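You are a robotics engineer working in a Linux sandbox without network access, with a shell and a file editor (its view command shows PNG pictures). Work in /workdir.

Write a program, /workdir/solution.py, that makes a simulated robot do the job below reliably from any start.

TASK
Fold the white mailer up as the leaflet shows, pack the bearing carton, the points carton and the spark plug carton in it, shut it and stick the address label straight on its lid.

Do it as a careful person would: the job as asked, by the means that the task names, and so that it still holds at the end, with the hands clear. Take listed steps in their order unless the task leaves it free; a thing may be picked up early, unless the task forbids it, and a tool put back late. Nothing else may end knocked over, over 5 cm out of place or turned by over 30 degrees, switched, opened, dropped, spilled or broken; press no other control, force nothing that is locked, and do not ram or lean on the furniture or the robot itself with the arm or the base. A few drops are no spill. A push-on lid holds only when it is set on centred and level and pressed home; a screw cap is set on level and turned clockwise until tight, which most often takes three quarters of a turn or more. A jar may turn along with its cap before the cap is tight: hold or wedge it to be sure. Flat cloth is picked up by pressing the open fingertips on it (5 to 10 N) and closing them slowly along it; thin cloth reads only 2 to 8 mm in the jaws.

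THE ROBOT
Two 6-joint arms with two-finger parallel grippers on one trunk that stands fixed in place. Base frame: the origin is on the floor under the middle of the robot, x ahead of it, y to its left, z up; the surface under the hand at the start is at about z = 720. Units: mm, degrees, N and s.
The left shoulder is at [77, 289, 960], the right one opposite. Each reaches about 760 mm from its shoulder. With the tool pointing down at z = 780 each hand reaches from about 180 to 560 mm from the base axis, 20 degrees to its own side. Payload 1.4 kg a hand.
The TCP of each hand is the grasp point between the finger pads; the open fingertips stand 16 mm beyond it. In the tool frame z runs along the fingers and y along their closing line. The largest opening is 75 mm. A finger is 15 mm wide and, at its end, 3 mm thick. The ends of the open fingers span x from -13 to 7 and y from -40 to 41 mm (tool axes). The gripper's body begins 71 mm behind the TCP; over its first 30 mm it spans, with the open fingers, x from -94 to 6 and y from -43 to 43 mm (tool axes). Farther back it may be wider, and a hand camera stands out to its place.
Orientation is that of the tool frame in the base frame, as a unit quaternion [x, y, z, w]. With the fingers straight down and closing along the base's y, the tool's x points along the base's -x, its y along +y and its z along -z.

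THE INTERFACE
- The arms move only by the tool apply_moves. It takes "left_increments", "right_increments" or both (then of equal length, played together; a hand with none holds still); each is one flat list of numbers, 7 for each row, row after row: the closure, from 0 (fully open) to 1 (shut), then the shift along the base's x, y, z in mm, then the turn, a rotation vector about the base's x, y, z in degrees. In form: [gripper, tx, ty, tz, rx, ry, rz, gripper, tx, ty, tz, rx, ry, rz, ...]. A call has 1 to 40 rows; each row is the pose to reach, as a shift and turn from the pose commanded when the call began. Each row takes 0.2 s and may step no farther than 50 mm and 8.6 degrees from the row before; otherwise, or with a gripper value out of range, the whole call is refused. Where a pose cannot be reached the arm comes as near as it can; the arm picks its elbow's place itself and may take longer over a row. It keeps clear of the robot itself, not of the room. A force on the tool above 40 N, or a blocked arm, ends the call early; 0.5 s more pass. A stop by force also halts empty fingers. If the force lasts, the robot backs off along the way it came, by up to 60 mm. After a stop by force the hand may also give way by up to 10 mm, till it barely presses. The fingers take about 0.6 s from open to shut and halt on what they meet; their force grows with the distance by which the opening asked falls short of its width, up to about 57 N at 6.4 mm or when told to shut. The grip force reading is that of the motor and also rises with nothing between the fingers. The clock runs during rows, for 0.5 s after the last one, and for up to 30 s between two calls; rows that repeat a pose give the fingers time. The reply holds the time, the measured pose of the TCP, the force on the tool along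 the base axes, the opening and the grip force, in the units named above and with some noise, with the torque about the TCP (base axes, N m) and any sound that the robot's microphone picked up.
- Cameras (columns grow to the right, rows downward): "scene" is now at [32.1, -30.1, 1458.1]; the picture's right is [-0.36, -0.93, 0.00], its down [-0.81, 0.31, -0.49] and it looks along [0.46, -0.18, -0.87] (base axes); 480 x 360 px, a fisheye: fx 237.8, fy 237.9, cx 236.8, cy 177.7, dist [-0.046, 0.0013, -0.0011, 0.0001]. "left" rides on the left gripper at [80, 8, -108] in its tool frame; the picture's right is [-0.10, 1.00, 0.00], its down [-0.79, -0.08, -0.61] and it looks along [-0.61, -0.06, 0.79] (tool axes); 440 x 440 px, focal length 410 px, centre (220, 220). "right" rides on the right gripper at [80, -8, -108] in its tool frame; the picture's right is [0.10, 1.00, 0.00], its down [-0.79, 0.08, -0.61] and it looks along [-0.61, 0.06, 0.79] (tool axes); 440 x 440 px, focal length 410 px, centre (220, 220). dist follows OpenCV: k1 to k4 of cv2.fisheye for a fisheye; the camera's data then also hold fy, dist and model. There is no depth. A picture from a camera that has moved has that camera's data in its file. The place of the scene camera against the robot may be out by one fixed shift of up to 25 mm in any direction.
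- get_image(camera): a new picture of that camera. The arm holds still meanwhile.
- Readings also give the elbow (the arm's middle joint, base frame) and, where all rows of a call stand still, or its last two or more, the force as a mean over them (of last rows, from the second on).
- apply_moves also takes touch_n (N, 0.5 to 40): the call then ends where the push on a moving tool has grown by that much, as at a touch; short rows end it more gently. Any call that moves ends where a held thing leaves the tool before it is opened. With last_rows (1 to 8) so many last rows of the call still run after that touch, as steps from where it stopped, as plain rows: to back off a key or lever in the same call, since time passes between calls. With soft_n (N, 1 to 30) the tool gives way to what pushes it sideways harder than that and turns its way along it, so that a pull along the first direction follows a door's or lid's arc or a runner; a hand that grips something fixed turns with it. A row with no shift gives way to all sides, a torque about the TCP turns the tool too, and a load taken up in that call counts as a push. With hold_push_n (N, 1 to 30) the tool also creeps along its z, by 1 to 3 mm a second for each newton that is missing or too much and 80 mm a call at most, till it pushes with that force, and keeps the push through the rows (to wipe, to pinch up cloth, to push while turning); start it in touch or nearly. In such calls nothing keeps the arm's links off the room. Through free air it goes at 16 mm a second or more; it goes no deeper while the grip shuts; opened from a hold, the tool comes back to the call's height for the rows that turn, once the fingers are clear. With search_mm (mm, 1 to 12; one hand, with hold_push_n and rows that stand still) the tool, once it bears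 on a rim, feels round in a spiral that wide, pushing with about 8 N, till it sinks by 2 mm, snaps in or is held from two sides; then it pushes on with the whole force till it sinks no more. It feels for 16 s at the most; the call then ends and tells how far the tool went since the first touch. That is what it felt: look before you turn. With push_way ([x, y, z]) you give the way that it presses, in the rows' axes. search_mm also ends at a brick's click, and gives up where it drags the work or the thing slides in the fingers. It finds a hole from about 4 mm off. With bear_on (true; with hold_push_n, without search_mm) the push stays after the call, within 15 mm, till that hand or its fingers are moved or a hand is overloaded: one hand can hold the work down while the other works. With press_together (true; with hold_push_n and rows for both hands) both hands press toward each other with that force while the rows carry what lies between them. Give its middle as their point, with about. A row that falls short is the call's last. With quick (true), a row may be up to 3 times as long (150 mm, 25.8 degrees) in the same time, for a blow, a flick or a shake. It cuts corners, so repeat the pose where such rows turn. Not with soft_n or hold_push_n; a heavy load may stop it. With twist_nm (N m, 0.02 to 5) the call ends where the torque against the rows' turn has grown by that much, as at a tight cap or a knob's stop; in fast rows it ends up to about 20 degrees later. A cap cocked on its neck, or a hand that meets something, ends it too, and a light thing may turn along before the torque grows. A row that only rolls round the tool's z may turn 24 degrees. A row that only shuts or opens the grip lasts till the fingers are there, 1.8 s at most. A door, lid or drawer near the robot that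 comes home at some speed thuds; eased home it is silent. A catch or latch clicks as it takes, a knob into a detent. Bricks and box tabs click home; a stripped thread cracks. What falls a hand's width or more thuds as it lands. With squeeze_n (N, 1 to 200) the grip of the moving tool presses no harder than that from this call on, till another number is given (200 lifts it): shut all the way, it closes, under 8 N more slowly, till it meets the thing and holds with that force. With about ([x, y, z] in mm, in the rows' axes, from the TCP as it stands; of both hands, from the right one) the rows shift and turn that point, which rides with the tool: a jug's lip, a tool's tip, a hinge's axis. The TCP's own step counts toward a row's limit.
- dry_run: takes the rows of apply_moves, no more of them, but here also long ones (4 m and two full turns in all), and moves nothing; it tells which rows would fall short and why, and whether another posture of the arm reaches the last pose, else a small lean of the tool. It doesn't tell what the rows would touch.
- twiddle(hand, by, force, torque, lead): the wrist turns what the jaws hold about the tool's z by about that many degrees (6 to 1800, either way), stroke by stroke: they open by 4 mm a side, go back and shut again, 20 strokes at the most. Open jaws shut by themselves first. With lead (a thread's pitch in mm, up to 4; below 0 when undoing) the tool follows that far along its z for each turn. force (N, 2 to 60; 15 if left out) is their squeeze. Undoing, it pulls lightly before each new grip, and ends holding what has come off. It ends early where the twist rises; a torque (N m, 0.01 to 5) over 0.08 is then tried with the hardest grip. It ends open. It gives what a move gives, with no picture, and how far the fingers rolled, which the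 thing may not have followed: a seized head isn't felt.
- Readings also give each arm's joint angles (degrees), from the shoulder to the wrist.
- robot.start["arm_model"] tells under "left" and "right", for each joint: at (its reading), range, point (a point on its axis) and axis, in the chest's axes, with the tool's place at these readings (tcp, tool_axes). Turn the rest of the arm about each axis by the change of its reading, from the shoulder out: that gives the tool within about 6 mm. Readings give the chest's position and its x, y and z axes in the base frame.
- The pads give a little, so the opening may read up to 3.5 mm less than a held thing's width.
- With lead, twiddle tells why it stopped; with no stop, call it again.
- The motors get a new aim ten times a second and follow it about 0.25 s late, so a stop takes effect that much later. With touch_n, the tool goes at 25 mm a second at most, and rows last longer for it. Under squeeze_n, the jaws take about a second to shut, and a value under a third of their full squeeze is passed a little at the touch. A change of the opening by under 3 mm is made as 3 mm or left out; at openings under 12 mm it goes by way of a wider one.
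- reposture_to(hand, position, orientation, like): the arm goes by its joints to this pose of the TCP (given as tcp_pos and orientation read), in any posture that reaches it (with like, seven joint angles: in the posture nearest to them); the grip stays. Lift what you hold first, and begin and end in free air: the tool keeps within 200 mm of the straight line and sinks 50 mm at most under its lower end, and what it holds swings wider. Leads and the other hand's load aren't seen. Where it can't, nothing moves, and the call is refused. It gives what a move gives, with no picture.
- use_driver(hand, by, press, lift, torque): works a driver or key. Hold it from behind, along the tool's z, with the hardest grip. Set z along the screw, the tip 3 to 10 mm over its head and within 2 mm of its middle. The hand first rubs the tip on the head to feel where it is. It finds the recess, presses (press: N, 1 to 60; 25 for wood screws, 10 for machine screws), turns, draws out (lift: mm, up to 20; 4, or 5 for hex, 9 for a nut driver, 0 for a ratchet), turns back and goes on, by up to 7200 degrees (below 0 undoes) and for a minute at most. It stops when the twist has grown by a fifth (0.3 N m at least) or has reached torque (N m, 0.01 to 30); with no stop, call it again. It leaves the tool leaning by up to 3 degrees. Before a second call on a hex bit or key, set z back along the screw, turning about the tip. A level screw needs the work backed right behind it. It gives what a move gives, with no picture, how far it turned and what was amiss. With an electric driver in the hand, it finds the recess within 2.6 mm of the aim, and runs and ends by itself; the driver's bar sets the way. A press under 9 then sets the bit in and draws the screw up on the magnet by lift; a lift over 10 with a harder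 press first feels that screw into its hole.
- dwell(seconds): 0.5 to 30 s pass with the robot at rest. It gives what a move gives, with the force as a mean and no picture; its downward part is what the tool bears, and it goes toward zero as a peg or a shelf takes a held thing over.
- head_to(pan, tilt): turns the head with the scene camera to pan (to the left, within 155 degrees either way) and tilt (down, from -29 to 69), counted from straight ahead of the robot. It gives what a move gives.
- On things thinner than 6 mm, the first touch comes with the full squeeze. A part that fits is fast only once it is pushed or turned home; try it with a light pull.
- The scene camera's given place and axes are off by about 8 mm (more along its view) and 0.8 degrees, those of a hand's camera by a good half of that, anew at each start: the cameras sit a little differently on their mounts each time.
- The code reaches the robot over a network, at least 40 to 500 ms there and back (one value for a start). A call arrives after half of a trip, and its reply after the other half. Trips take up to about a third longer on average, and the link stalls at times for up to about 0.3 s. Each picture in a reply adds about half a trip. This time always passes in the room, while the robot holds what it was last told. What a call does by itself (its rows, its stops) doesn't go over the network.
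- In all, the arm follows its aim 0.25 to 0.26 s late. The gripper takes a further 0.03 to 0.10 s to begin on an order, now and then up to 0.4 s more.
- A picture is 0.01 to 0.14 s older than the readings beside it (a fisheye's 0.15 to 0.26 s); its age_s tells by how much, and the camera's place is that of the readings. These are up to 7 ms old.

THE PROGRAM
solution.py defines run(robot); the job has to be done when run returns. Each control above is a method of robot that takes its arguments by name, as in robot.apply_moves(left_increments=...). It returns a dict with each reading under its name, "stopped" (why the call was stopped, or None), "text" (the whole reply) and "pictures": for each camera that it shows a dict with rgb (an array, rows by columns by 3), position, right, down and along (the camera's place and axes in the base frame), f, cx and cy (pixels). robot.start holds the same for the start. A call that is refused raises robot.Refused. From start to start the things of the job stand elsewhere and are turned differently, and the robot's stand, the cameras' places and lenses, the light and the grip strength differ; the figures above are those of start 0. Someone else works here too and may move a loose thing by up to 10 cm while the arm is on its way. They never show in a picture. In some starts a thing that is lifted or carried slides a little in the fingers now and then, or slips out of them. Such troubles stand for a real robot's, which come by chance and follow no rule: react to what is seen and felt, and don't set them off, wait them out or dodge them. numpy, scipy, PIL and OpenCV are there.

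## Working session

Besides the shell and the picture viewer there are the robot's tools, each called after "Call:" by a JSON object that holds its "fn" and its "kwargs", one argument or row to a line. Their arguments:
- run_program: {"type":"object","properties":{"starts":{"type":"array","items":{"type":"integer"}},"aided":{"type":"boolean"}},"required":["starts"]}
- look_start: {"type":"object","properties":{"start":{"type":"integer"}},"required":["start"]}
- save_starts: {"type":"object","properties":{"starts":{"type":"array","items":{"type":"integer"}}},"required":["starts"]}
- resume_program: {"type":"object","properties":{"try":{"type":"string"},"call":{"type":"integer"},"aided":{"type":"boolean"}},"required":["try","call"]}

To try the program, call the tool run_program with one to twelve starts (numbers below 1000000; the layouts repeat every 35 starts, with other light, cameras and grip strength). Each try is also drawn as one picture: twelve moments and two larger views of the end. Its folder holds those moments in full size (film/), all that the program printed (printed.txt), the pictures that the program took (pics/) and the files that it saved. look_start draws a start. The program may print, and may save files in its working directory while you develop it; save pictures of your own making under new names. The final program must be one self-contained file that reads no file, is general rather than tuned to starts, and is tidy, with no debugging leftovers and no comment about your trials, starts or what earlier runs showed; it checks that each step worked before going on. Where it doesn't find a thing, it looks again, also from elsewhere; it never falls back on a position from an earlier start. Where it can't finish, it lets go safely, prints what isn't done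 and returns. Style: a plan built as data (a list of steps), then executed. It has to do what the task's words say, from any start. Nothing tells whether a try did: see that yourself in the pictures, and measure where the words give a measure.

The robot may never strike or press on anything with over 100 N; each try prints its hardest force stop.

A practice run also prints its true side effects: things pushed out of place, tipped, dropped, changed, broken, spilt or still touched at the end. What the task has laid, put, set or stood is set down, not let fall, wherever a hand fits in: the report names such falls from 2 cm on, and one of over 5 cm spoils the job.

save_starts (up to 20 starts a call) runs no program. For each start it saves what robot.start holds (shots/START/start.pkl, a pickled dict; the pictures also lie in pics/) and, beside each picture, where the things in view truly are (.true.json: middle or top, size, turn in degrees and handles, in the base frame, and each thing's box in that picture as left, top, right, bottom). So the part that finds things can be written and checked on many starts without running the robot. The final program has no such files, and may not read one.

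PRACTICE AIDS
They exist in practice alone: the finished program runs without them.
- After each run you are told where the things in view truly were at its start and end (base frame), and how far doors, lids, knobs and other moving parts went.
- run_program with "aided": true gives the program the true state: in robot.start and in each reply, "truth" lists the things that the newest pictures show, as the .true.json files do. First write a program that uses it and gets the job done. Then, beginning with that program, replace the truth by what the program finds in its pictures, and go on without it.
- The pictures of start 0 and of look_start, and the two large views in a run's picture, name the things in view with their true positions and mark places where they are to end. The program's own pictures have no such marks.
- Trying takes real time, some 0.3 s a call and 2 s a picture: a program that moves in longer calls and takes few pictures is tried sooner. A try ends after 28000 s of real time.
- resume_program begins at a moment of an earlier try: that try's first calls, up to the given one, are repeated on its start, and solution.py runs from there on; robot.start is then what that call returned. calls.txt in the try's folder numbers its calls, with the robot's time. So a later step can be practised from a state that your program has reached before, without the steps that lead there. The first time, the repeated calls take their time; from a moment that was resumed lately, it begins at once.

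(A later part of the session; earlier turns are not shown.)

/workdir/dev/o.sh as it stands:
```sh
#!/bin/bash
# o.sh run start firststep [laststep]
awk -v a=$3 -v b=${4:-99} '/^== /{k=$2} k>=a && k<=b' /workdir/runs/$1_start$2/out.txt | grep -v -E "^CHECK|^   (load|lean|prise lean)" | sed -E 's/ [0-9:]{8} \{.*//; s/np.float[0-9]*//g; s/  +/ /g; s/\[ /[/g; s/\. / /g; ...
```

Call:
{"fn": "run_program", "kwargs": {
  "starts": [47,48,49,51,53,55,56,59,60,68,115,139],
  "aided": true
}}

```text
start 47: the program ran to its end; ended at 2223 s after 1288 calls; force stops 1, the hardest at 40 N; side effects: none; picture: runs/109_start47/film.png
truly, at the start (base frame, mm): white mailer middle [473.0, -91.0, 721.0], turned 2.0 degrees; bearing carton middle [568.0, 318.0, 729.0], turned -37.0 degrees; white mailer inside top [473.0, -87.0, 723.0], turned 2.0 degrees; points carton middle [318.0, -317.0, 730.0], turned -130.0 degrees; spark plug carton middle [324.0, 230.0, 732.0], turned 87.0 degrees; address label middle [517.0, -296.0, 795.0], turned -76.0 degrees; white mailer left front ear middle [350.0, -187.0, 721.0], turned to -0.0 degrees (shut 90.0, open 0.0); white mailer left outer wall middle [339.0, -97.0, 721.0], turned to 0.0 degrees (shut 90.0, open 0.0); white mailer left wall top middle [306.0, -98.0, 721.0], turned to 0.0 degrees (shut 90.0, open 0.0); white mailer left inner wall middle [272.0, -100.0, 721.0], turned to 0.0 degrees (shut 90.0, open 0.0); white mailer front wall middle [477.0, -183.0, 721.0], turned to 0.0 degrees (shut 90.0, open 0.0); white mailer left back ear middle [342.0, -6.0, 721.0], turned to 0.0 degrees (shut 90.0, open 0.0); label feeder middle [554.0, -287.0, 757.0], turned -76.0 degrees; white mailer back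 wall middle [469.0, 1.0, 721.0], turned to -0.0 degrees (shut 90.0, open 0.0); white mailer left lid wing middle [351.0, 87.0, 721.0], turned to 0.0 degrees (shut 90.0, open 0.0); white mailer right front ear middle [604.0, -177.0, 721.0], turned to -0.0 degrees (shut 90.0, open 0.0)
truly, at the end (base frame, mm): white mailer middle [451.0, 4.0, 721.0], turned -89.0 degrees; bearing carton middle [477.0, 29.0, 732.0], turned -89.0 degrees; white mailer inside top [455.0, 4.0, 723.0], turned -89.0 degrees; points carton middle [330.0, -317.0, 750.0], turned 48.0 degrees; spark plug carton middle [366.0, 405.0, 732.0], turned -139.0 degrees; address label middle [517.0, -296.0, 795.0], turned -76.0 degrees; label feeder middle [554.0, -287.0, 757.0], turned -76.0 degrees
truly, parts that move: white mailer left front ear turns from 90 (shut) to 0 (open) degrees: -0 at the start, -69.8 to 164.3 on the way, 97.9 at the end; white mailer left outer wall turns from 90 (shut) to 0 (open) degrees: 0 at the start, 0 to 90.6 on the way, 89.6 at the end; white mailer left wall top turns from 90 (shut) to 0 (open) degrees: 0 at the start, -0.4 to 80.9 on the way, 80.9 at the end; white mailer left inner wall turns from 90 (shut) to 0 (open) degrees: 0 at the start, 0 to 110.4 on the way, 98.3 at the end; white mailer front wall turns from 90 (shut) to 0 (open) degrees: 0 at the start, 0 to 158.3 on the way, 89.9 at the end; white mailer left back ear turns from 90 (shut) to 0 (open) degrees: 0 at the start, -34.7 to 159.7 on the way, 94.8 at the end; white mailer back wall turns from 90 (shut) to 0 (open) degrees: -0 at the start, -0.2 to 149.6 on the way, 89.5 at the end; white mailer left lid wing turns from 90 (shut) to 0 (open) degrees: 0 at the start, -13.7 to 34 on the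 way, 0 at the end
Trouble as I tried to pack the points carton: the points carton isn't in the fingers.
Trouble as I tried to pack the points carton: the points carton isn't found.
Trouble as I tried to pack the points carton: the points carton isn't where it was.
Trouble as I tried to pack the points carton: the points carton isn't found.
Trouble as I tried to pack the points carton: the points carton isn't found.
Trouble as I tried to pack the points carton: the points carton isn't found.
GAVE UP pack the points carton

start 48: the program ran to its end; ended at 2924 s after 1704 calls; force stops 1, the hardest at 40 N; side effects: none; picture: runs/109_start48/film.png
truly, at the start (base frame, mm): white mailer middle [366.0, 39.0, 721.0], turned -25.0 degrees; bearing carton middle [466.0, 377.0, 729.0], turned -12.0 degrees; white mailer inside top [367.0, 42.0, 723.0], turned -25.0 degrees; points carton middle [291.0, -287.0, 730.0], turned 92.0 degrees; spark plug carton middle [283.0, 360.0, 732.0], turned 71.0 degrees; address label middle [421.0, -384.0, 795.0], turned -119.0 degrees; white mailer lid middle [444.0, 204.0, 721.0], turned to -0.0 degrees (shut 90.0, open 0.0); white mailer left lid wing middle [340.0, 254.0, 721.0], turned to 0.0 degrees (shut 90.0, open 0.0); white mailer back wall middle [405.0, 122.0, 721.0], turned to -0.0 degrees (shut 90.0, open 0.0); white mailer left back ear middle [289.0, 175.0, 721.0], turned to 0.0 degrees (shut 90.0, open 0.0); white mailer front wall middle [326.0, -44.0, 721.0], turned to 0.0 degrees (shut 90.0, open 0.0); white mailer tuck flap middle [481.0, 282.0, 721.0], turned to -0.0 degrees (shut 90.0, open 0.0); white mailer right front ear middle [442.0, -98.0, 721.0], turned to -0.0 degrees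 (shut 90.0, open 0.0); white mailer left outer wall middle [244.0, 96.0, 721.0], turned to -0.0 degrees (shut 90.0, open 0.0); white mailer right lid wing middle [548.0, 156.0, 721.0], turned to 0.0 degrees (shut 90.0, open 0.0); white mailer left wall top middle [214.0, 111.0, 721.0], turned to 0.0 degrees (shut 90.0, open 0.0)
truly, at the end (base frame, mm): address label middle [448.0, -14.0, 782.0], turned -86.0 degrees; label feeder middle [454.0, -402.0, 757.0], turned -118.0 degrees
truly, parts that move: white mailer lid turns from 90 (shut) to 0 (open) degrees: -0 at the start, -16.2 to 91.3 on the way, 91.3 at the end; white mailer left lid wing turns from 90 (shut) to 0 (open) degrees: 0 at the start, -11.8 to 172 on the way, 103.1 at the end; white mailer back wall turns from 90 (shut) to 0 (open) degrees: -0 at the start, -1.2 to 149.1 on the way, 90.9 at the end; white mailer left back ear turns from 90 (shut) to 0 (open) degrees: 0 at the start, -32.7 to 161.8 on the way, 89.5 at the end; white mailer front wall turns from 90 (shut) to 0 (open) degrees: 0 at the start, 0 to 158.1 on the way, 89.4 at the end; white mailer tuck flap turns from 90 (shut) to 0 (open) degrees: -0 at the start, -0 to 115.4 on the way, 88.3 at the end; white mailer right front ear turns from 90 (shut) to 0 (open) degrees: -0 at the start, -69.1 to 169.6 on the way, 89.5 at the end; white mailer left outer wall turns from 90 (shut) to 0 (open) degrees: -0 at the start, -0 to 90.6 on the way, 89.5 at the end
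Trouble as I tried to fold the right ears in: the points carton isn't where it was.
The mailer is done

start 49: the program ran to its end; ended at 2325 s after 1423 calls; force stops 0; side effects: none; picture: runs/109_start49/film.png
truly, at the start (base frame, mm): white mailer middle [314.0, -17.0, 721.0], turned -68.0 degrees; bearing carton middle [411.0, 326.0, 729.0], turned 74.0 degrees; white mailer inside top [318.0, -15.0, 723.0], turned -68.0 degrees; points carton middle [263.0, -471.0, 730.0], turned -175.0 degrees; spark plug carton middle [253.0, 385.0, 732.0], turned 135.0 degrees; address label middle [447.0, -369.0, 795.0], turned -124.0 degrees; white mailer left outer wall middle [263.0, 107.0, 721.0], turned to 0.0 degrees (shut 90.0, open 0.0); white mailer left back ear middle [350.0, 135.0, 721.0], turned to 0.0 degrees (shut 90.0, open 0.0); white mailer left wall top middle [251.0, 139.0, 721.0], turned to 0.0 degrees (shut 90.0, open 0.0); white mailer back wall middle [399.0, 18.0, 721.0], turned to -0.0 degrees (shut 90.0, open 0.0); white mailer right inner wall middle [390.0, -203.0, 721.0], turned to 0.0 degrees (shut 90.0, open 0.0); white mailer right wall top middle [377.0, -173.0, 721.0], turned to 0.0 degrees (shut 90.0, open 0.0); white mailer right front ear middle [278.0, -169.0, 721.0], turned to -0.0 degrees (shut 90.0, open 0.0); white mailer left inner wall middle [238.0, 169.0, 721.0], turned to 0.0 degrees (shut 90.0, open 0.0); white mailer right outer wall middle [364.0, -141.0, 721.0], turned to 0.0 degrees (shut 90.0, open 0.0); white mailer left front ear middle [182.0, 67.0, 721.0], turned to -0.0 degrees (shut 90.0, open 0.0)
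truly, at the end (base frame, mm): white mailer middle [427.0, 1.0, 721.0], turned -89.0 degrees; bearing carton middle [456.0, 27.0, 732.0], turned 1.0 degrees; white mailer inside top [431.0, 1.0, 723.0], turned -89.0 degrees; points carton middle [259.0, -480.0, 750.0], turned -178.0 degrees; spark plug carton middle [348.0, 502.0, 732.0], turned -140.0 degrees; address label middle [447.0, -369.0, 795.0], turned -124.0 degrees; label feeder middle [478.0, -390.0, 757.0], turned -124.0 degrees
truly, parts that move: white mailer left outer wall turns from 90 (shut) to 0 (open) degrees: 0 at the start, -0.1 to 90.6 on the way, 89.6 at the end; white mailer left back ear turns from 90 (shut) to 0 (open) degrees: 0 at the start, -27.8 to 160.2 on the way, 95.1 at the end; white mailer left wall top turns from 90 (shut) to 0 (open) degrees: 0 at the start, -0.4 to 98 on the way, 80.6 at the end; white mailer back wall turns from 90 (shut) to 0 (open) degrees: -0 at the start, -1.2 to 147.5 on the way, 89.5 at the end; white mailer right inner wall turns from 90 (shut) to 0 (open) degrees: 0 at the start, 0 to 111.1 on the way, 89.3 at the end; white mailer right wall top turns from 90 (shut) to 0 (open) degrees: 0 at the start, -0.3 to 96.4 on the way, 90 at the end; white mailer right front ear turns from 90 (shut) to 0 (open) degrees: -0 at the start, -68 to 169 on the way, 100.6 at the end; white mailer left inner wall turns from 90 (shut) to 0 (open) degrees: 0 at the start, 0 to 111 on the way, 98.6 at the end
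Trouble as I tried to check the arms and cameras: the bearing carton isn't found.
Trouble as I tried to pack the points carton: the points carton isn't in the fingers.
Trouble as I tried to pack the points carton: the points carton isn't where it was.
Trouble as I tried to pack the points carton: the points carton isn't where it was.
Trouble as I tried to pack the points carton: the points carton isn't where it was.
Trouble as I tried to pack the points carton: the points carton isn't where it was.
Trouble as I tried to pack the points carton: the points carton isn't where it was.
GAVE UP pack the points carton

start 51: the program ran to its end; ended at 3439 s after 1712 calls; force stops 0; side effects: none; picture: runs/109_start51/film.png
truly, at the start (base frame, mm): white mailer middle [413.0, 143.0, 721.0], turned 155.0 degrees; bearing carton middle [420.0, 309.0, 729.0], turned 161.0 degrees; white mailer inside top [411.0, 139.0, 723.0], turned 155.0 degrees; points carton middle [481.0, -197.0, 730.0], turned 162.0 degrees; white mailer lid middle [336.0, -23.0, 721.0], turned to -0.0 degrees (shut 90.0, open 0.0); white mailer tuck flap middle [299.0, -101.0, 721.0], turned to -0.0 degrees (shut 90.0, open 0.0); white mailer right outer wall middle [291.0, 199.0, 721.0], turned to -0.0 degrees (shut 90.0, open 0.0); white mailer right wall top middle [261.0, 214.0, 721.0], turned to -0.0 degrees (shut 90.0, open 0.0); white mailer right front ear middle [335.0, 279.0, 721.0], turned to -0.0 degrees (shut 90.0, open 0.0); white mailer left lid wing middle [439.0, -72.0, 721.0], turned to 0.0 degrees (shut 90.0, open 0.0); white mailer front wall middle [451.0, 226.0, 721.0], turned to 0.0 degrees (shut 90.0, open 0.0); white mailer right back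 ear middle [259.0, 114.0, 721.0], turned to 0.0 degrees (shut 90.0, open 0.0); white mailer right inner wall middle [230.0, 228.0, 721.0], turned to -0.0 degrees (shut 90.0, open 0.0); white mailer back wall middle [374.0, 59.0, 721.0], turned to -0.0 degrees (shut 90.0, open 0.0); white mailer right lid wing middle [231.0, 25.0, 721.0], turned to 0.0 degrees (shut 90.0, open 0.0); white mailer left back ear middle [490.0, 7.0, 721.0], turned to 0.0 degrees (shut 90.0, open 0.0)
truly, at the end (base frame, mm): address label middle [446.0, -11.0, 782.0], turned -89.0 degrees
truly, parts that move: white mailer lid turns from 90 (shut) to 0 (open) degrees: -0 at the start, -14.8 to 91.3 on the way, 91.2 at the end; white mailer tuck flap turns from 90 (shut) to 0 (open) degrees: -0 at the start, -0 to 115.4 on the way, 88.3 at the end; white mailer right outer wall turns from 90 (shut) to 0 (open) degrees: -0 at the start, -0.1 to 90.7 on the way, 89.6 at the end; white mailer right wall top turns from 90 (shut) to 0 (open) degrees: -0 at the start, -0.3 to 97.9 on the way, 86.3 at the end; white mailer right front ear turns from 90 (shut) to 0 (open) degrees: -0 at the start, -69.5 to 170.6 on the way, 89.5 at the end; white mailer left lid wing turns from 90 (shut) to 0 (open) degrees: 0 at the start, -13.2 to 172 on the way, 103.1 at the end; white mailer front wall turns from 90 (shut) to 0 (open) degrees: 0 at the start, 0 to 158.2 on the way, 89.4 at the end; white mailer right back ear turns from 90 (shut) to 0 (open) degrees: 0 at the start, -37.9 to 166.9 on the way, 89.6 at the end
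The mailer is done

start 53: the program ran to its end; ended at 3090 s after 1760 calls; force stops 1, the hardest at 40 N; side effects: none; picture: runs/109_start53/film.png
truly, at the start (base frame, mm): white mailer middle [434.0, 31.0, 721.0], turned -88.0 degrees; bearing carton middle [612.0, 225.0, 729.0], turned 66.0 degrees; white mailer inside top [438.0, 31.0, 723.0], turned -88.0 degrees; points carton middle [446.0, -271.0, 730.0], turned -70.0 degrees; spark plug carton middle [565.0, 334.0, 732.0], turned -166.0 degrees; address label middle [598.0, -321.0, 795.0], turned -72.0 degrees; white mailer left front ear middle [339.0, 155.0, 721.0], turned to -0.0 degrees (shut 90.0, open 0.0); white mailer front wall middle [342.0, 28.0, 721.0], turned to 0.0 degrees (shut 90.0, open 0.0); white mailer right front ear middle [347.0, -100.0, 721.0], turned to -0.0 degrees (shut 90.0, open 0.0); white mailer left outer wall middle [430.0, 164.0, 721.0], turned to 0.0 degrees (shut 90.0, open 0.0); white mailer left wall top middle [429.0, 198.0, 721.0], turned to 0.0 degrees (shut 90.0, open 0.0); white mailer right wall top middle [439.0, -137.0, 721.0], turned to 0.0 degrees (shut 90.0, open 0.0); white mailer right inner wall middle [440.0, -171.0, 721.0], turned to 0.0 degrees (shut 90.0, open 0.0); white mailer right outer wall middle [438.0, -103.0, 721.0], turned to 0.0 degrees (shut 90.0, open 0.0); white mailer left inner wall middle [428.0, 232.0, 721.0], turned to 0.0 degrees (shut 90.0, open 0.0); white mailer left back ear middle [521.0, 161.0, 721.0], turned to 0.0 degrees (shut 90.0, open 0.0)
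truly, at the end (base frame, mm): address label middle [466.0, 5.0, 782.0], turned -89.0 degrees
truly, parts that move: white mailer left front ear turns from 90 (shut) to 0 (open) degrees: -0 at the start, -72.8 to 163.9 on the way, 89.5 at the end; white mailer front wall turns from 90 (shut) to 0 (open) degrees: 0 at the start, 0 to 159.3 on the way, 89.7 at the end; white mailer right front ear turns from 90 (shut) to 0 (open) degrees: -0 at the start, -72.8 to 163.9 on the way, 89.6 at the end; white mailer left outer wall turns from 90 (shut) to 0 (open) degrees: 0 at the start, -0.1 to 90.6 on the way, 89.6 at the end; white mailer left wall top turns from 90 (shut) to 0 (open) degrees: 0 at the start, -0.2 to 94.8 on the way, 87.3 at the end; white mailer right wall top turns from 90 (shut) to 0 (open) degrees: 0 at the start, -0.4 to 98.5 on the way, 80.7 at the end; white mailer right inner wall turns from 90 (shut) to 0 (open) degrees: 0 at the start, 0 to 111.3 on the way, 98.5 at the end; white mailer right outer wall turns from 90 (shut) to 0 (open) degrees: 0 at the start, -0.1 to 90.7 on the way, 89.6 at the end
Trouble as I tried to lift the front wall's edge: the edge slipped from the finger.
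Trouble as I tried to press the lid home: it isn't seen to be done.
The mailer is done

start 55: the program ran to its end; ended at 3163 s after 1706 calls; force stops 0; side effects: none; picture: runs/109_start55/film.png
truly, at the start (base frame, mm): white mailer middle [466.0, 18.0, 721.0], turned -2.0 degrees; bearing carton middle [585.0, 336.0, 729.0], turned 106.0 degrees; white mailer inside top [466.0, 22.0, 723.0], turned -2.0 degrees; points carton middle [258.0, -214.0, 730.0], turned -15.0 degrees; spark plug carton middle [343.0, 408.0, 732.0], turned -162.0 degrees; address label middle [476.0, -234.0, 795.0], turned -72.0 degrees; white mailer left front ear middle [336.0, -69.0, 721.0], turned to -0.0 degrees (shut 90.0, open 0.0); white mailer left inner wall middle [265.0, 24.0, 721.0], turned to 0.0 degrees (shut 90.0, open 0.0); white mailer left wall top middle [298.0, 23.0, 721.0], turned to 0.0 degrees (shut 90.0, open 0.0); white mailer left outer wall middle [332.0, 22.0, 721.0], turned to 0.0 degrees (shut 90.0, open 0.0); white mailer left back ear middle [341.0, 112.0, 721.0], turned to 0.0 degrees (shut 90.0, open 0.0); white mailer left lid wing middle [357.0, 205.0, 721.0], turned to 0.0 degrees (shut 90.0, open 0.0); white mailer front wall middle [463.0, -74.0, 721.0], turned to 0.0 degrees (shut 90.0, open 0.0); white mailer back wall middle [469.0, 110.0, 721.0], turned to -0.0 degrees (shut 90.0, open 0.0); white mailer lid middle [471.0, 200.0, 721.0], turned to -0.0 degrees (shut 90.0, open 0.0); white mailer tuck flap middle [474.0, 287.0, 721.0], turned to -0.0 degrees (shut 90.0, open 0.0)
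truly, at the end (base frame, mm): address label middle [444.0, 53.0, 782.0], turned -88.0 degrees; white mailer left front ear middle [403.0, 169.0, 751.0], turned to 89.5 degrees (shut 90.0, open 0.0); white mailer left wall top middle [438.0, 170.0, 783.0], turned to 88.3 degrees (shut 90.0, open 0.0); white mailer left outer wall middle [437.0, 174.0, 752.0], turned to 89.5 degrees (shut 90.0, open 0.0); white mailer left inner wall middle [438.0, 167.0, 753.0], turned to 91.0 degrees (shut 90.0, open 0.0); label feeder middle [512.0, -222.0, 757.0], turned -72.0 degrees; white mailer left lid wing middle [438.0, 157.0, 758.0], turned to 103.2 degrees (shut 90.0, open 0.0)
truly, parts that move: white mailer left front ear turns from 90 (shut) to 0 (open) degrees: -0 at the start, -69.7 to 163 on the way, 89.5 at the end; white mailer left inner wall turns from 90 (shut) to 0 (open) degrees: 0 at the start, 0 to 110.3 on the way, 91 at the end; white mailer left wall top turns from 90 (shut) to 0 (open) degrees: 0 at the start, -0.3 to 96 on the way, 88.3 at the end; white mailer left outer wall turns from 90 (shut) to 0 (open) degrees: 0 at the start, 0 to 90.6 on the way, 89.5 at the end; white mailer left back ear turns from 90 (shut) to 0 (open) degrees: 0 at the start, -17.2 to 161.2 on the way, 89.7 at the end; white mailer left lid wing turns from 90 (shut) to 0 (open) degrees: 0 at the start, -8.8 to 172 on the way, 103.2 at the end; white mailer front wall turns from 90 (shut) to 0 (open) degrees: 0 at the start, 0 to 158.3 on the way, 89.4 at the end; white mailer back wall turns from 90 (shut) to 0 (open) degrees: -0 at the start, -1.3 to 149.3 on the way, 90.9 at the end
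Trouble as I tried to pack the bearing carton: the bearing carton isn't in the fingers.
The mailer is done

start 56: the program ran to its end; ended at 3064 s after 1744 calls; force stops 1, the hardest at 40 N; side effects: none; picture: runs/109_start56/film.png
truly, at the start (base frame, mm): white mailer middle [426.0, 30.0, 721.0], turned -81.0 degrees; bearing carton middle [583.0, 246.0, 729.0], turned -21.0 degrees; white mailer inside top [429.0, 30.0, 723.0], turned -81.0 degrees; points carton middle [482.0, -301.0, 730.0], turned -98.0 degrees; spark plug carton middle [401.0, 323.0, 732.0], turned 136.0 degrees; address label middle [558.0, -283.0, 795.0], turned -92.0 degrees; white mailer left inner wall middle [395.0, 229.0, 721.0], turned to 0.0 degrees (shut 90.0, open 0.0); label feeder middle [596.0, -285.0, 757.0], turned -92.0 degrees; white mailer left wall top middle [400.0, 196.0, 721.0], turned to 0.0 degrees (shut 90.0, open 0.0); white mailer left front ear middle [316.0, 142.0, 721.0], turned to -0.0 degrees (shut 90.0, open 0.0); white mailer right inner wall middle [456.0, -169.0, 721.0], turned to 0.0 degrees (shut 90.0, open 0.0); white mailer left outer wall middle [405.0, 162.0, 721.0], turned to 0.0 degrees (shut 90.0, open 0.0)
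truly, at the end (base frame, mm): address label middle [432.0, -14.0, 782.0], turned -89.0 degrees
truly, parts that move: white mailer left inner wall turns from 90 (shut) to 0 (open) degrees: 0 at the start, 0 to 110.1 on the way, 93.6 at the end; white mailer left wall top turns from 90 (shut) to 0 (open) degrees: 0 at the start, -0.1 to 97.3 on the way, 85.7 at the end; white mailer left front ear turns from 90 (shut) to 0 (open) degrees: -0 at the start, -71.6 to 163.7 on the way, 89.5 at the end; white mailer right inner wall turns from 90 (shut) to 0 (open) degrees: 0 at the start, 0 to 128.7 on the way, 100.8 at the end; white mailer left outer wall turns from 90 (shut) to 0 (open) degrees: 0 at the start, -0.1 to 90.6 on the way, 89.6 at the end; white mailer left back ear turns from 90 (shut) to 0 (open) degrees: 0 at the start, -30.2 to 162.7 on the way, 89.5 at the end; white mailer front wall turns from 90 (shut) to 0 (open) degrees: 0 at the start, 0 to 158.9 on the way, 89.4 at the end; white mailer back wall turns from 90 (shut) to 0 (open) degrees: -0 at the start, -0.6 to 148.6 on the way, 90.9 at the end
Trouble as I tried to lift the front wall's edge: the edge slipped from the finger.
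Trouble as I tried to lift the front wall's edge: the edge slipped from the finger.
The mailer is done

start 59: the program ran to its end; ended at 3126 s after 1715 calls; force stops 1, the hardest at 40 N; side effects: none; picture: runs/109_start59/film.png
truly, at the start (base frame, mm): white mailer middle [489.0, 101.0, 721.0], turned 168.0 degrees; bearing carton middle [308.0, 253.0, 729.0], turned -18.0 degrees; white mailer inside top [488.0, 97.0, 723.0], turned 168.0 degrees; points carton middle [296.0, -258.0, 730.0], turned -133.0 degrees; spark plug carton middle [305.0, 411.0, 732.0], turned -93.0 degrees; address label middle [490.0, -304.0, 795.0], turned -72.0 degrees; white mailer right lid wing middle [339.0, -54.0, 721.0], turned to 0.0 degrees (shut 90.0, open 0.0); white mailer right front ear middle [383.0, 216.0, 721.0], turned to -0.0 degrees (shut 90.0, open 0.0); white mailer right back ear middle [346.0, 39.0, 721.0], turned to 0.0 degrees (shut 90.0, open 0.0); white mailer lid middle [451.0, -77.0, 721.0], turned to -0.0 degrees (shut 90.0, open 0.0); white mailer tuck flap middle [433.0, -162.0, 721.0], turned to -0.0 degrees (shut 90.0, open 0.0); white mailer right inner wall middle [292.0, 143.0, 721.0], turned to 0.0 degrees (shut 90.0, open 0.0); white mailer right wall top middle [325.0, 136.0, 721.0], turned to 0.0 degrees (shut 90.0, open 0.0); white mailer right outer wall middle [358.0, 129.0, 721.0], turned to 0.0 degrees (shut 90.0, open 0.0); white mailer back wall middle [470.0, 11.0, 721.0], turned to -0.0 degrees (shut 90.0, open 0.0); white mailer front wall middle [508.0, 191.0, 721.0], turned to 0.0 degrees (shut 90.0, open 0.0)
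truly, at the end (base frame, mm): address label middle [443.0, -3.0, 782.0], turned -87.0 degrees; label feeder middle [526.0, -292.0, 757.0], turned -72.0 degrees
truly, parts that move: white mailer right lid wing turns from 90 (shut) to 0 (open) degrees: 0 at the start, -0.7 to 172 on the way, 103.1 at the end; white mailer right front ear turns from 90 (shut) to 0 (open) degrees: -0 at the start, -70.7 to 164.8 on the way, 89.5 at the end; white mailer right back ear turns from 90 (shut) to 0 (open) degrees: 0 at the start, -23.2 to 169.5 on the way, 89.6 at the end; white mailer lid turns from 90 (shut) to 0 (open) degrees: -0 at the start, -13.5 to 91.5 on the way, 91.5 at the end; white mailer tuck flap turns from 90 (shut) to 0 (open) degrees: -0 at the start, -0 to 115.5 on the way, 88.1 at the end; white mailer right inner wall turns from 90 (shut) to 0 (open) degrees: 0 at the start, 0 to 110.2 on the way, 95 at the end; white mailer right wall top turns from 90 (shut) to 0 (open) degrees: 0 at the start, -0.3 to 97.4 on the way, 84.3 at the end; white mailer right outer wall turns from 90 (shut) to 0 (open) degrees: 0 at the start, -0.1 to 90.7 on the way, 89.6 at the end
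Trouble as I tried to lift the front wall's edge: the edge slipped from the finger.
The mailer is done

start 60: the program ran to its end; ended at 3245 s after 1609 calls; force stops 0; side effects: none; picture: runs/109_start60/film.png
truly, at the start (base frame, mm): white mailer middle [359.0, 28.0, 721.0], turned -77.0 degrees; bearing carton middle [538.0, 247.0, 729.0], turned 11.0 degrees; white mailer inside top [363.0, 29.0, 723.0], turned -77.0 degrees; points carton middle [383.0, -304.0, 730.0], turned -19.0 degrees; spark plug carton middle [505.0, 343.0, 732.0], turned -59.0 degrees; address label middle [566.0, -291.0, 795.0], turned -93.0 degrees; white mailer right wall top middle [398.0, -136.0, 721.0], turned to 0.0 degrees (shut 90.0, open 0.0); white mailer right outer wall middle [391.0, -103.0, 721.0], turned to 0.0 degrees (shut 90.0, open 0.0); white mailer right inner wall middle [406.0, -168.0, 721.0], turned to 0.0 degrees (shut 90.0, open 0.0); white mailer right front ear middle [301.0, -117.0, 721.0], turned to -0.0 degrees (shut 90.0, open 0.0); white mailer left wall top middle [321.0, 191.0, 721.0], turned to 0.0 degrees (shut 90.0, open 0.0); white mailer left outer wall middle [328.0, 158.0, 721.0], turned to 0.0 degrees (shut 90.0, open 0.0); white mailer left inner wall middle [313.0, 223.0, 721.0], turned to 0.0 degrees (shut 90.0, open 0.0); white mailer right back ear middle [477.0, -75.0, 721.0], turned to 0.0 degrees (shut 90.0, open 0.0); white mailer left back ear middle [418.0, 173.0, 721.0], turned to 0.0 degrees (shut 90.0, open 0.0); white mailer left front ear middle [242.0, 131.0, 721.0], turned to -0.0 degrees (shut 90.0, open 0.0)
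truly, at the end (base frame, mm): address label middle [446.0, -1.0, 782.0], turned -87.0 degrees
truly, parts that move: white mailer right wall top turns from 90 (shut) to 0 (open) degrees: 0 at the start, -0.3 to 98 on the way, 80.8 at the end; white mailer right outer wall turns from 90 (shut) to 0 (open) degrees: 0 at the start, -0.1 to 90.7 on the way, 89.6 at the end; white mailer right inner wall turns from 90 (shut) to 0 (open) degrees: 0 at the start, 0 to 111 on the way, 98.4 at the end; white mailer right front ear turns from 90 (shut) to 0 (open) degrees: -0 at the start, -68.8 to 169.1 on the way, 89.5 at the end; white mailer left wall top turns from 90 (shut) to 0 (open) degrees: 0 at the start, -0.2 to 80.2 on the way, 75.1 at the end; white mailer left outer wall turns from 90 (shut) to 0 (open) degrees: 0 at the start, 0 to 90.6 on the way, 89.7 at the end; white mailer left inner wall turns from 90 (shut) to 0 (open) degrees: 0 at the start, 0 to 130.7 on the way, 104 at the end; white mailer right back ear turns from 90 (shut) to 0 (open) degrees: 0 at the start, -36 to 168.5 on the way, 89.6 at the end
The mailer is done

start 68: the program ran to its end; ended at 2865 s after 1768 calls; force stops 1, the hardest at 40 N; side effects: none; picture: runs/109_start68/film.png
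truly, at the start (base frame, mm): white mailer middle [416.0, 17.0, 721.0], turned -1.0 degrees; bearing carton middle [358.0, 518.0, 729.0], turned 149.0 degrees; white mailer inside top [416.0, 21.0, 723.0], turned -1.0 degrees; points carton middle [255.0, -196.0, 730.0], turned -106.0 degrees; spark plug carton middle [433.0, 393.0, 732.0], turned -76.0 degrees; address label middle [568.0, -190.0, 795.0], turned -60.0 degrees; white mailer left lid wing middle [305.0, 203.0, 721.0], turned to 0.0 degrees (shut 90.0, open 0.0); white mailer lid middle [419.0, 199.0, 721.0], turned to -0.0 degrees (shut 90.0, open 0.0); white mailer left back ear middle [290.0, 110.0, 721.0], turned to 0.0 degrees (shut 90.0, open 0.0); white mailer left front ear middle [287.0, -71.0, 721.0], turned to -0.0 degrees (shut 90.0, open 0.0); white mailer tuck flap middle [421.0, 286.0, 721.0], turned to -0.0 degrees (shut 90.0, open 0.0); white mailer back wall middle [417.0, 109.0, 721.0], turned to -0.0 degrees (shut 90.0, open 0.0); white mailer left outer wall middle [282.0, 20.0, 721.0], turned to -0.0 degrees (shut 90.0, open 0.0); white mailer left wall top middle [248.0, 20.0, 721.0], turned to 0.0 degrees (shut 90.0, open 0.0); white mailer left inner wall middle [215.0, 21.0, 721.0], turned to 0.0 degrees (shut 90.0, open 0.0); white mailer front wall middle [414.0, -75.0, 721.0], turned to 0.0 degrees (shut 90.0, open 0.0)
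truly, at the end (base frame, mm): address label middle [438.0, 79.0, 782.0], turned -86.0 degrees; white mailer left front ear middle [397.0, 195.0, 751.0], turned to 89.5 degrees (shut 90.0, open 0.0); white mailer left wall top middle [432.0, 196.0, 783.0], turned to 88.2 degrees (shut 90.0, open 0.0); white mailer left outer wall middle [432.0, 199.0, 752.0], turned to 89.5 degrees (shut 90.0, open 0.0); white mailer left inner wall middle [432.0, 192.0, 753.0], turned to 91.2 degrees (shut 90.0, open 0.0); white mailer left lid wing middle [433.0, 183.0, 758.0], turned to 103.2 degrees (shut 90.0, open 0.0); large blue-hubbed gear middle [430.0, -840.0, 729.0], turned -44.0 degrees
truly, parts that move: white mailer left lid wing turns from 90 (shut) to 0 (open) degrees: 0 at the start, -11.6 to 172 on the way, 103.2 at the end; white mailer lid turns from 90 (shut) to 0 (open) degrees: -0 at the start, -12.3 to 91.3 on the way, 91.3 at the end; white mailer left back ear turns from 90 (shut) to 0 (open) degrees: 0 at the start, -17.7 to 162 on the way, 89.6 at the end; white mailer left front ear turns from 90 (shut) to 0 (open) degrees: -0 at the start, -69.1 to 165.5 on the way, 89.5 at the end; white mailer tuck flap turns from 90 (shut) to 0 (open) degrees: -0 at the start, -0 to 115.4 on the way, 88.2 at the end; white mailer back wall turns from 90 (shut) to 0 (open) degrees: -0 at the start, -0.6 to 149.7 on the way, 90.9 at the end; white mailer left outer wall turns from 90 (shut) to 0 (open) degrees: -0 at the start, -0 to 90.7 on the way, 89.5 at the end; white mailer left wall top turns from 90 (shut) to 0 (open) degrees: 0 at the start, -0.4 to 98.7 on the way, 88.2 at the end
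Trouble as I tried to pack the bearing carton: the mailer has been moved.
The mailer is done

start 115: the program ran to its end; ended at 3093 s after 1652 calls; force stops 1, the hardest at 40 N; side effects: none; picture: runs/109_start115/film.png
truly, at the start (base frame, mm): white mailer middle [393.0, 84.0, 721.0], turned -98.0 degrees; bearing carton middle [230.0, 126.0, 729.0], turned 79.0 degrees; white mailer inside top [397.0, 84.0, 723.0], turned -98.0 degrees; points carton middle [468.0, -229.0, 730.0], turned 122.0 degrees; spark plug carton middle [269.0, 331.0, 732.0], turned -75.0 degrees; address label middle [367.0, -410.0, 795.0], turned -101.0 degrees; label feeder middle [404.0, -417.0, 757.0], turned -101.0 degrees; white mailer front wall middle [302.0, 96.0, 721.0], turned to 0.0 degrees (shut 90.0, open 0.0); white mailer left front ear middle [319.0, 222.0, 721.0], turned to -0.0 degrees (shut 90.0, open 0.0); white mailer left outer wall middle [410.0, 217.0, 721.0], turned to 0.0 degrees (shut 90.0, open 0.0); white mailer left wall top middle [415.0, 251.0, 721.0], turned to 0.0 degrees (shut 90.0, open 0.0); white mailer right front ear middle [286.0, -30.0, 721.0], turned to -0.0 degrees (shut 90.0, open 0.0); white mailer back wall middle [484.0, 72.0, 721.0], turned to -0.0 degrees (shut 90.0, open 0.0); white mailer left inner wall middle [419.0, 284.0, 721.0], turned to 0.0 degrees (shut 90.0, open 0.0); white mailer right outer wall middle [375.0, -49.0, 721.0], turned to 0.0 degrees (shut 90.0, open 0.0); white mailer left back ear middle [499.0, 199.0, 721.0], turned to 0.0 degrees (shut 90.0, open 0.0)
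truly, at the end (base frame, mm): address label middle [444.0, -17.0, 782.0], turned -86.0 degrees; label feeder middle [404.0, -417.0, 757.0], turned -101.0 degrees
truly, parts that move: white mailer front wall turns from 90 (shut) to 0 (open) degrees: 0 at the start, 0 to 158.7 on the way, 89.4 at the end; white mailer left front ear turns from 90 (shut) to 0 (open) degrees: -0 at the start, -71 to 161.1 on the way, 89.6 at the end; white mailer left outer wall turns from 90 (shut) to 0 (open) degrees: 0 at the start, 0 to 90.6 on the way, 89.6 at the end; white mailer left wall top turns from 90 (shut) to 0 (open) degrees: 0 at the start, -0.2 to 96.5 on the way, 88.9 at the end; white mailer right front ear turns from 90 (shut) to 0 (open) degrees: -0 at the start, -71 to 167.1 on the way, 90 at the end; white mailer back wall turns from 90 (shut) to 0 (open) degrees: -0 at the start, -0.8 to 150.1 on the way, 90.7 at the end; white mailer left inner wall turns from 90 (shut) to 0 (open) degrees: 0 at the start, 0 to 110.1 on the way, 90.5 at the end; white mailer right outer wall turns from 90 (shut) to 0 (open) degrees: 0 at the start, 0 to 90.7 on the way, 89.7 at the end
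Trouble as I tried to lay the mailer ready: the points carton isn't in the fingers.
The mailer is done

start 139: the program ran to its end; ended at 2339 s after 1350 calls; force stops 0; side effects: none; picture: runs/109_start139/film.png
truly, at the start (base frame, mm): white mailer middle [459.0, -95.0, 721.0], turned -2.0 degrees; bearing carton middle [451.0, 394.0, 729.0], turned -117.0 degrees; white mailer inside top [459.0, -91.0, 723.0], turned -2.0 degrees; points carton middle [275.0, -342.0, 730.0], turned -4.0 degrees; spark plug carton middle [280.0, 291.0, 732.0], turned -53.0 degrees; address label middle [550.0, -326.0, 795.0], turned -59.0 degrees; white mailer left lid wing middle [350.0, 92.0, 721.0], turned to 0.0 degrees (shut 90.0, open 0.0); white mailer tuck flap middle [466.0, 174.0, 721.0], turned to -0.0 degrees (shut 90.0, open 0.0); white mailer left front ear middle [329.0, -182.0, 721.0], turned to -0.0 degrees (shut 90.0, open 0.0); white mailer lid middle [464.0, 87.0, 721.0], turned to -0.0 degrees (shut 90.0, open 0.0); white mailer left back ear middle [334.0, -1.0, 721.0], turned to 0.0 degrees (shut 90.0, open 0.0); white mailer left outer wall middle [325.0, -91.0, 721.0], turned to 0.0 degrees (shut 90.0, open 0.0); white mailer front wall middle [457.0, -187.0, 721.0], turned to 0.0 degrees (shut 90.0, open 0.0); white mailer left wall top middle [291.0, -90.0, 721.0], turned to 0.0 degrees (shut 90.0, open 0.0); white mailer left inner wall middle [258.0, -90.0, 721.0], turned to 0.0 degrees (shut 90.0, open 0.0); white mailer back wall middle [462.0, -3.0, 721.0], turned to -0.0 degrees (shut 90.0, open 0.0)
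truly, at the end (base frame, mm): white mailer middle [449.0, 1.0, 721.0], turned -90.0 degrees; bearing carton middle [479.0, 25.0, 732.0], turned 179.0 degrees; white mailer inside top [453.0, 1.0, 723.0], turned -90.0 degrees; points carton middle [275.0, -348.0, 750.0], turned 14.0 degrees; spark plug carton middle [349.0, 423.0, 732.0], turned 40.0 degrees; address label middle [550.0, -326.0, 795.0], turned -59.0 degrees; label feeder middle [583.0, -306.0, 757.0], turned -59.0 degrees
truly, parts that move: white mailer left lid wing turns from 90 (shut) to 0 (open) degrees: 0 at the start, -13.3 to 34.6 on the way, -0 at the end; white mailer tuck flap turns from 90 (shut) to 0 (open) degrees: -0 at the start, -0 to 0.3 on the way, 0.2 at the end; white mailer left front ear turns from 90 (shut) to 0 (open) degrees: -0 at the start, -73.1 to 163.9 on the way, 97.7 at the end; white mailer lid turns from 90 (shut) to 0 (open) degrees: -0 at the start, -20.6 to 9.7 on the way, -2.8 at the end; white mailer left back ear turns from 90 (shut) to 0 (open) degrees: 0 at the start, -66.2 to 165.7 on the way, 98.5 at the end; white mailer left outer wall turns from 90 (shut) to 0 (open) degrees: 0 at the start, -0.1 to 90.7 on the way, 89.6 at the end; white mailer front wall turns from 90 (shut) to 0 (open) degrees: 0 at the start, 0 to 159.3 on the way, 90.1 at the end; white mailer left wall top turns from 90 (shut) to 0 (open) degrees: 0 at the start, -0.3 to 97.8 on the way, 89.9 at the end
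Trouble as I tried to pack the points carton: the points carton isn't in the fingers.
Trouble as I tried to pack the points carton: the points carton isn't where it was.
Trouble as I tried to pack the points carton: the points carton isn't where it was.
Trouble as I tried to pack the points carton: the points carton isn't where it was.
Trouble as I tried to pack the points carton: the points carton isn't where it was.
Trouble as I tried to pack the points carton: the points carton isn't where it was.
GAVE UP pack the points carton
```

```bash
cd /workdir; ls; ls runs | tail -15; wc -l src/*.py; W=200 dev/o.sh 109 47 13 | head -80
```

```text
__pycache__
dev
old
pics
runs
shots
solution.py
src
start0
v
108_start44
108_start80
108_start87
109_start115
109_start139
109_start47
109_start48
109_start49
109_start51
109_start53
109_start55
109_start56
109_start59
109_start60
109_start68
   152 src/a_geom.py
   364 src/b_arm.py
    54 src/b_box.py
   352 src/c_see.py
    74 src/d_cal.py
   308 src/e_job.py
   364 src/e_place.py
   424 src/f_fold.py
   207 src/g_lid.py
   163 src/h_label.py
   127 src/k_plan.py
  2589 total
== 13 pack the bearing carton
[997] at [393 128] -82.6 share 0.96 err [-9.7 -3.7 -0.6]
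[1000] at [393 129] -82.8 share 0.94 err [-9.6 -3.1 -0.8] Rin=96/90 Rtop=80/90
[1022] at [439 0] -90.1 share 0.96 err [-12.5 -3.6 -1.1]
 close look [1029] bearing carton (array([-1 , -0.1, 1.8]), (7.3)) ((1.0), 0.34) hid 0.08
 gripped 11 51.8 11.1
[1050] at [438 0] -90.0 share 0.97 err [-12.7 -3.9 -1 ] Rin=96/90 Rtop=80/90
[1053] at [439 0] -90.1 share 0.95 err [-12.4 -3.7 -1.1] Rin=96/90 Rtop=80/90
 set down [-3.9 2.2 4.5]
[1072] set l [-23.7 19.6 13.2] F[-0.2 -0.3 0.7] w59 g0 
[1076] at [438 0] -90.0 share 0.94 err [-12.8 -3.8 -1 ]
[1076] at [438 0] -89.9 share 0.94 err [-12.8 -3.9 -0.9]
== 14 pack the points carton
[1079] at [439 0] -90.1 share 0.97 err [-12.5 -3.8 -1.1]
 close look [1086] points carton (array([-2.8, 6.6, 1 ]), (-3.7)) ((0.98), 0.41) hid 0.08
 gripped 11 19.5 10.9
Trouble as I tried to pack the points carton: the points carton isn't in the fingers.
[1107] trouble r [325.6 -110.1 13.3] F[0.3 0.3 0.1] w20 | bW=90 fW=90 LinW=98 LWtop=81 lid=0 RinW=90 Rlidwing=0 RWtop=90 tuck=0 | [451, 4, 721] yaw -89 tilt 0
[1119] at [438 0] -90.0 share 0.94 err [-12.7 -3.8 -1 ]
[1119] at [438 0] -90.1 share 0.95 err [-12.7 -3.8 -1.1]
Trouble as I tried to pack the points carton: the points carton isn't found.
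[1143] trouble | | [451, 4, 721] yaw -89 tilt 0
[1155] at [439 0] -90.2 share 0.96 err [-12.2 -3.6 -1.2]
[1155] at [439 0] -90.2 share 0.96 err [-12.2 -3.6 -1.2]
 close look [1162] points carton False ((0.34), 0.72) hid 0.08
Trouble as I tried to pack the points carton: the points carton isn't where it was.
[1166] trouble r [354.4 -133 72.7] F[0.2 -0.4 -0.9] w75 | bW=90 fW=90 lid=0 RinW=90 Rlidwing=0 RoutW=90 RWtop=90 tuck=0 | [451, 4, 721] yaw -89 tilt 0
[1178] at [438 0] -90.1 share 0.96 err [-12.6 -3.8 -1.1]
[1178] at [438 0] -90.1 share 0.96 err [-12.6 -3.9 -1.1]
Trouble as I tried to pack the points carton: the points carton isn't found.
[1202] trouble | | [451, 4, 721] yaw -89 tilt 0
[1214] at [438 0] -90.1 share 0.95 err [-12.6 -3.8 -1.1]
[1214] at [438 0] -90.1 share 0.95 err [-12.6 -3.7 -1.1]
Trouble as I tried to pack the points carton: the points carton isn't found.
[1238] trouble | | [451, 4, 721] yaw -89 tilt 0
[1250] at [438 0] -90.1 share 0.95 err [-12.5 -3.8 -1.1]
[1250] at [438 0] -90.1 share 0.95 err [-12.5 -3.8 -1.1]
Trouble as I tried to pack the points carton: the points carton isn't found.
[1274] trouble | | [451, 4, 721] yaw -89 tilt 0
GAVE UP pack the points carton
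[1288] failed | | [451, 4, 721] yaw -89 tilt 0
```

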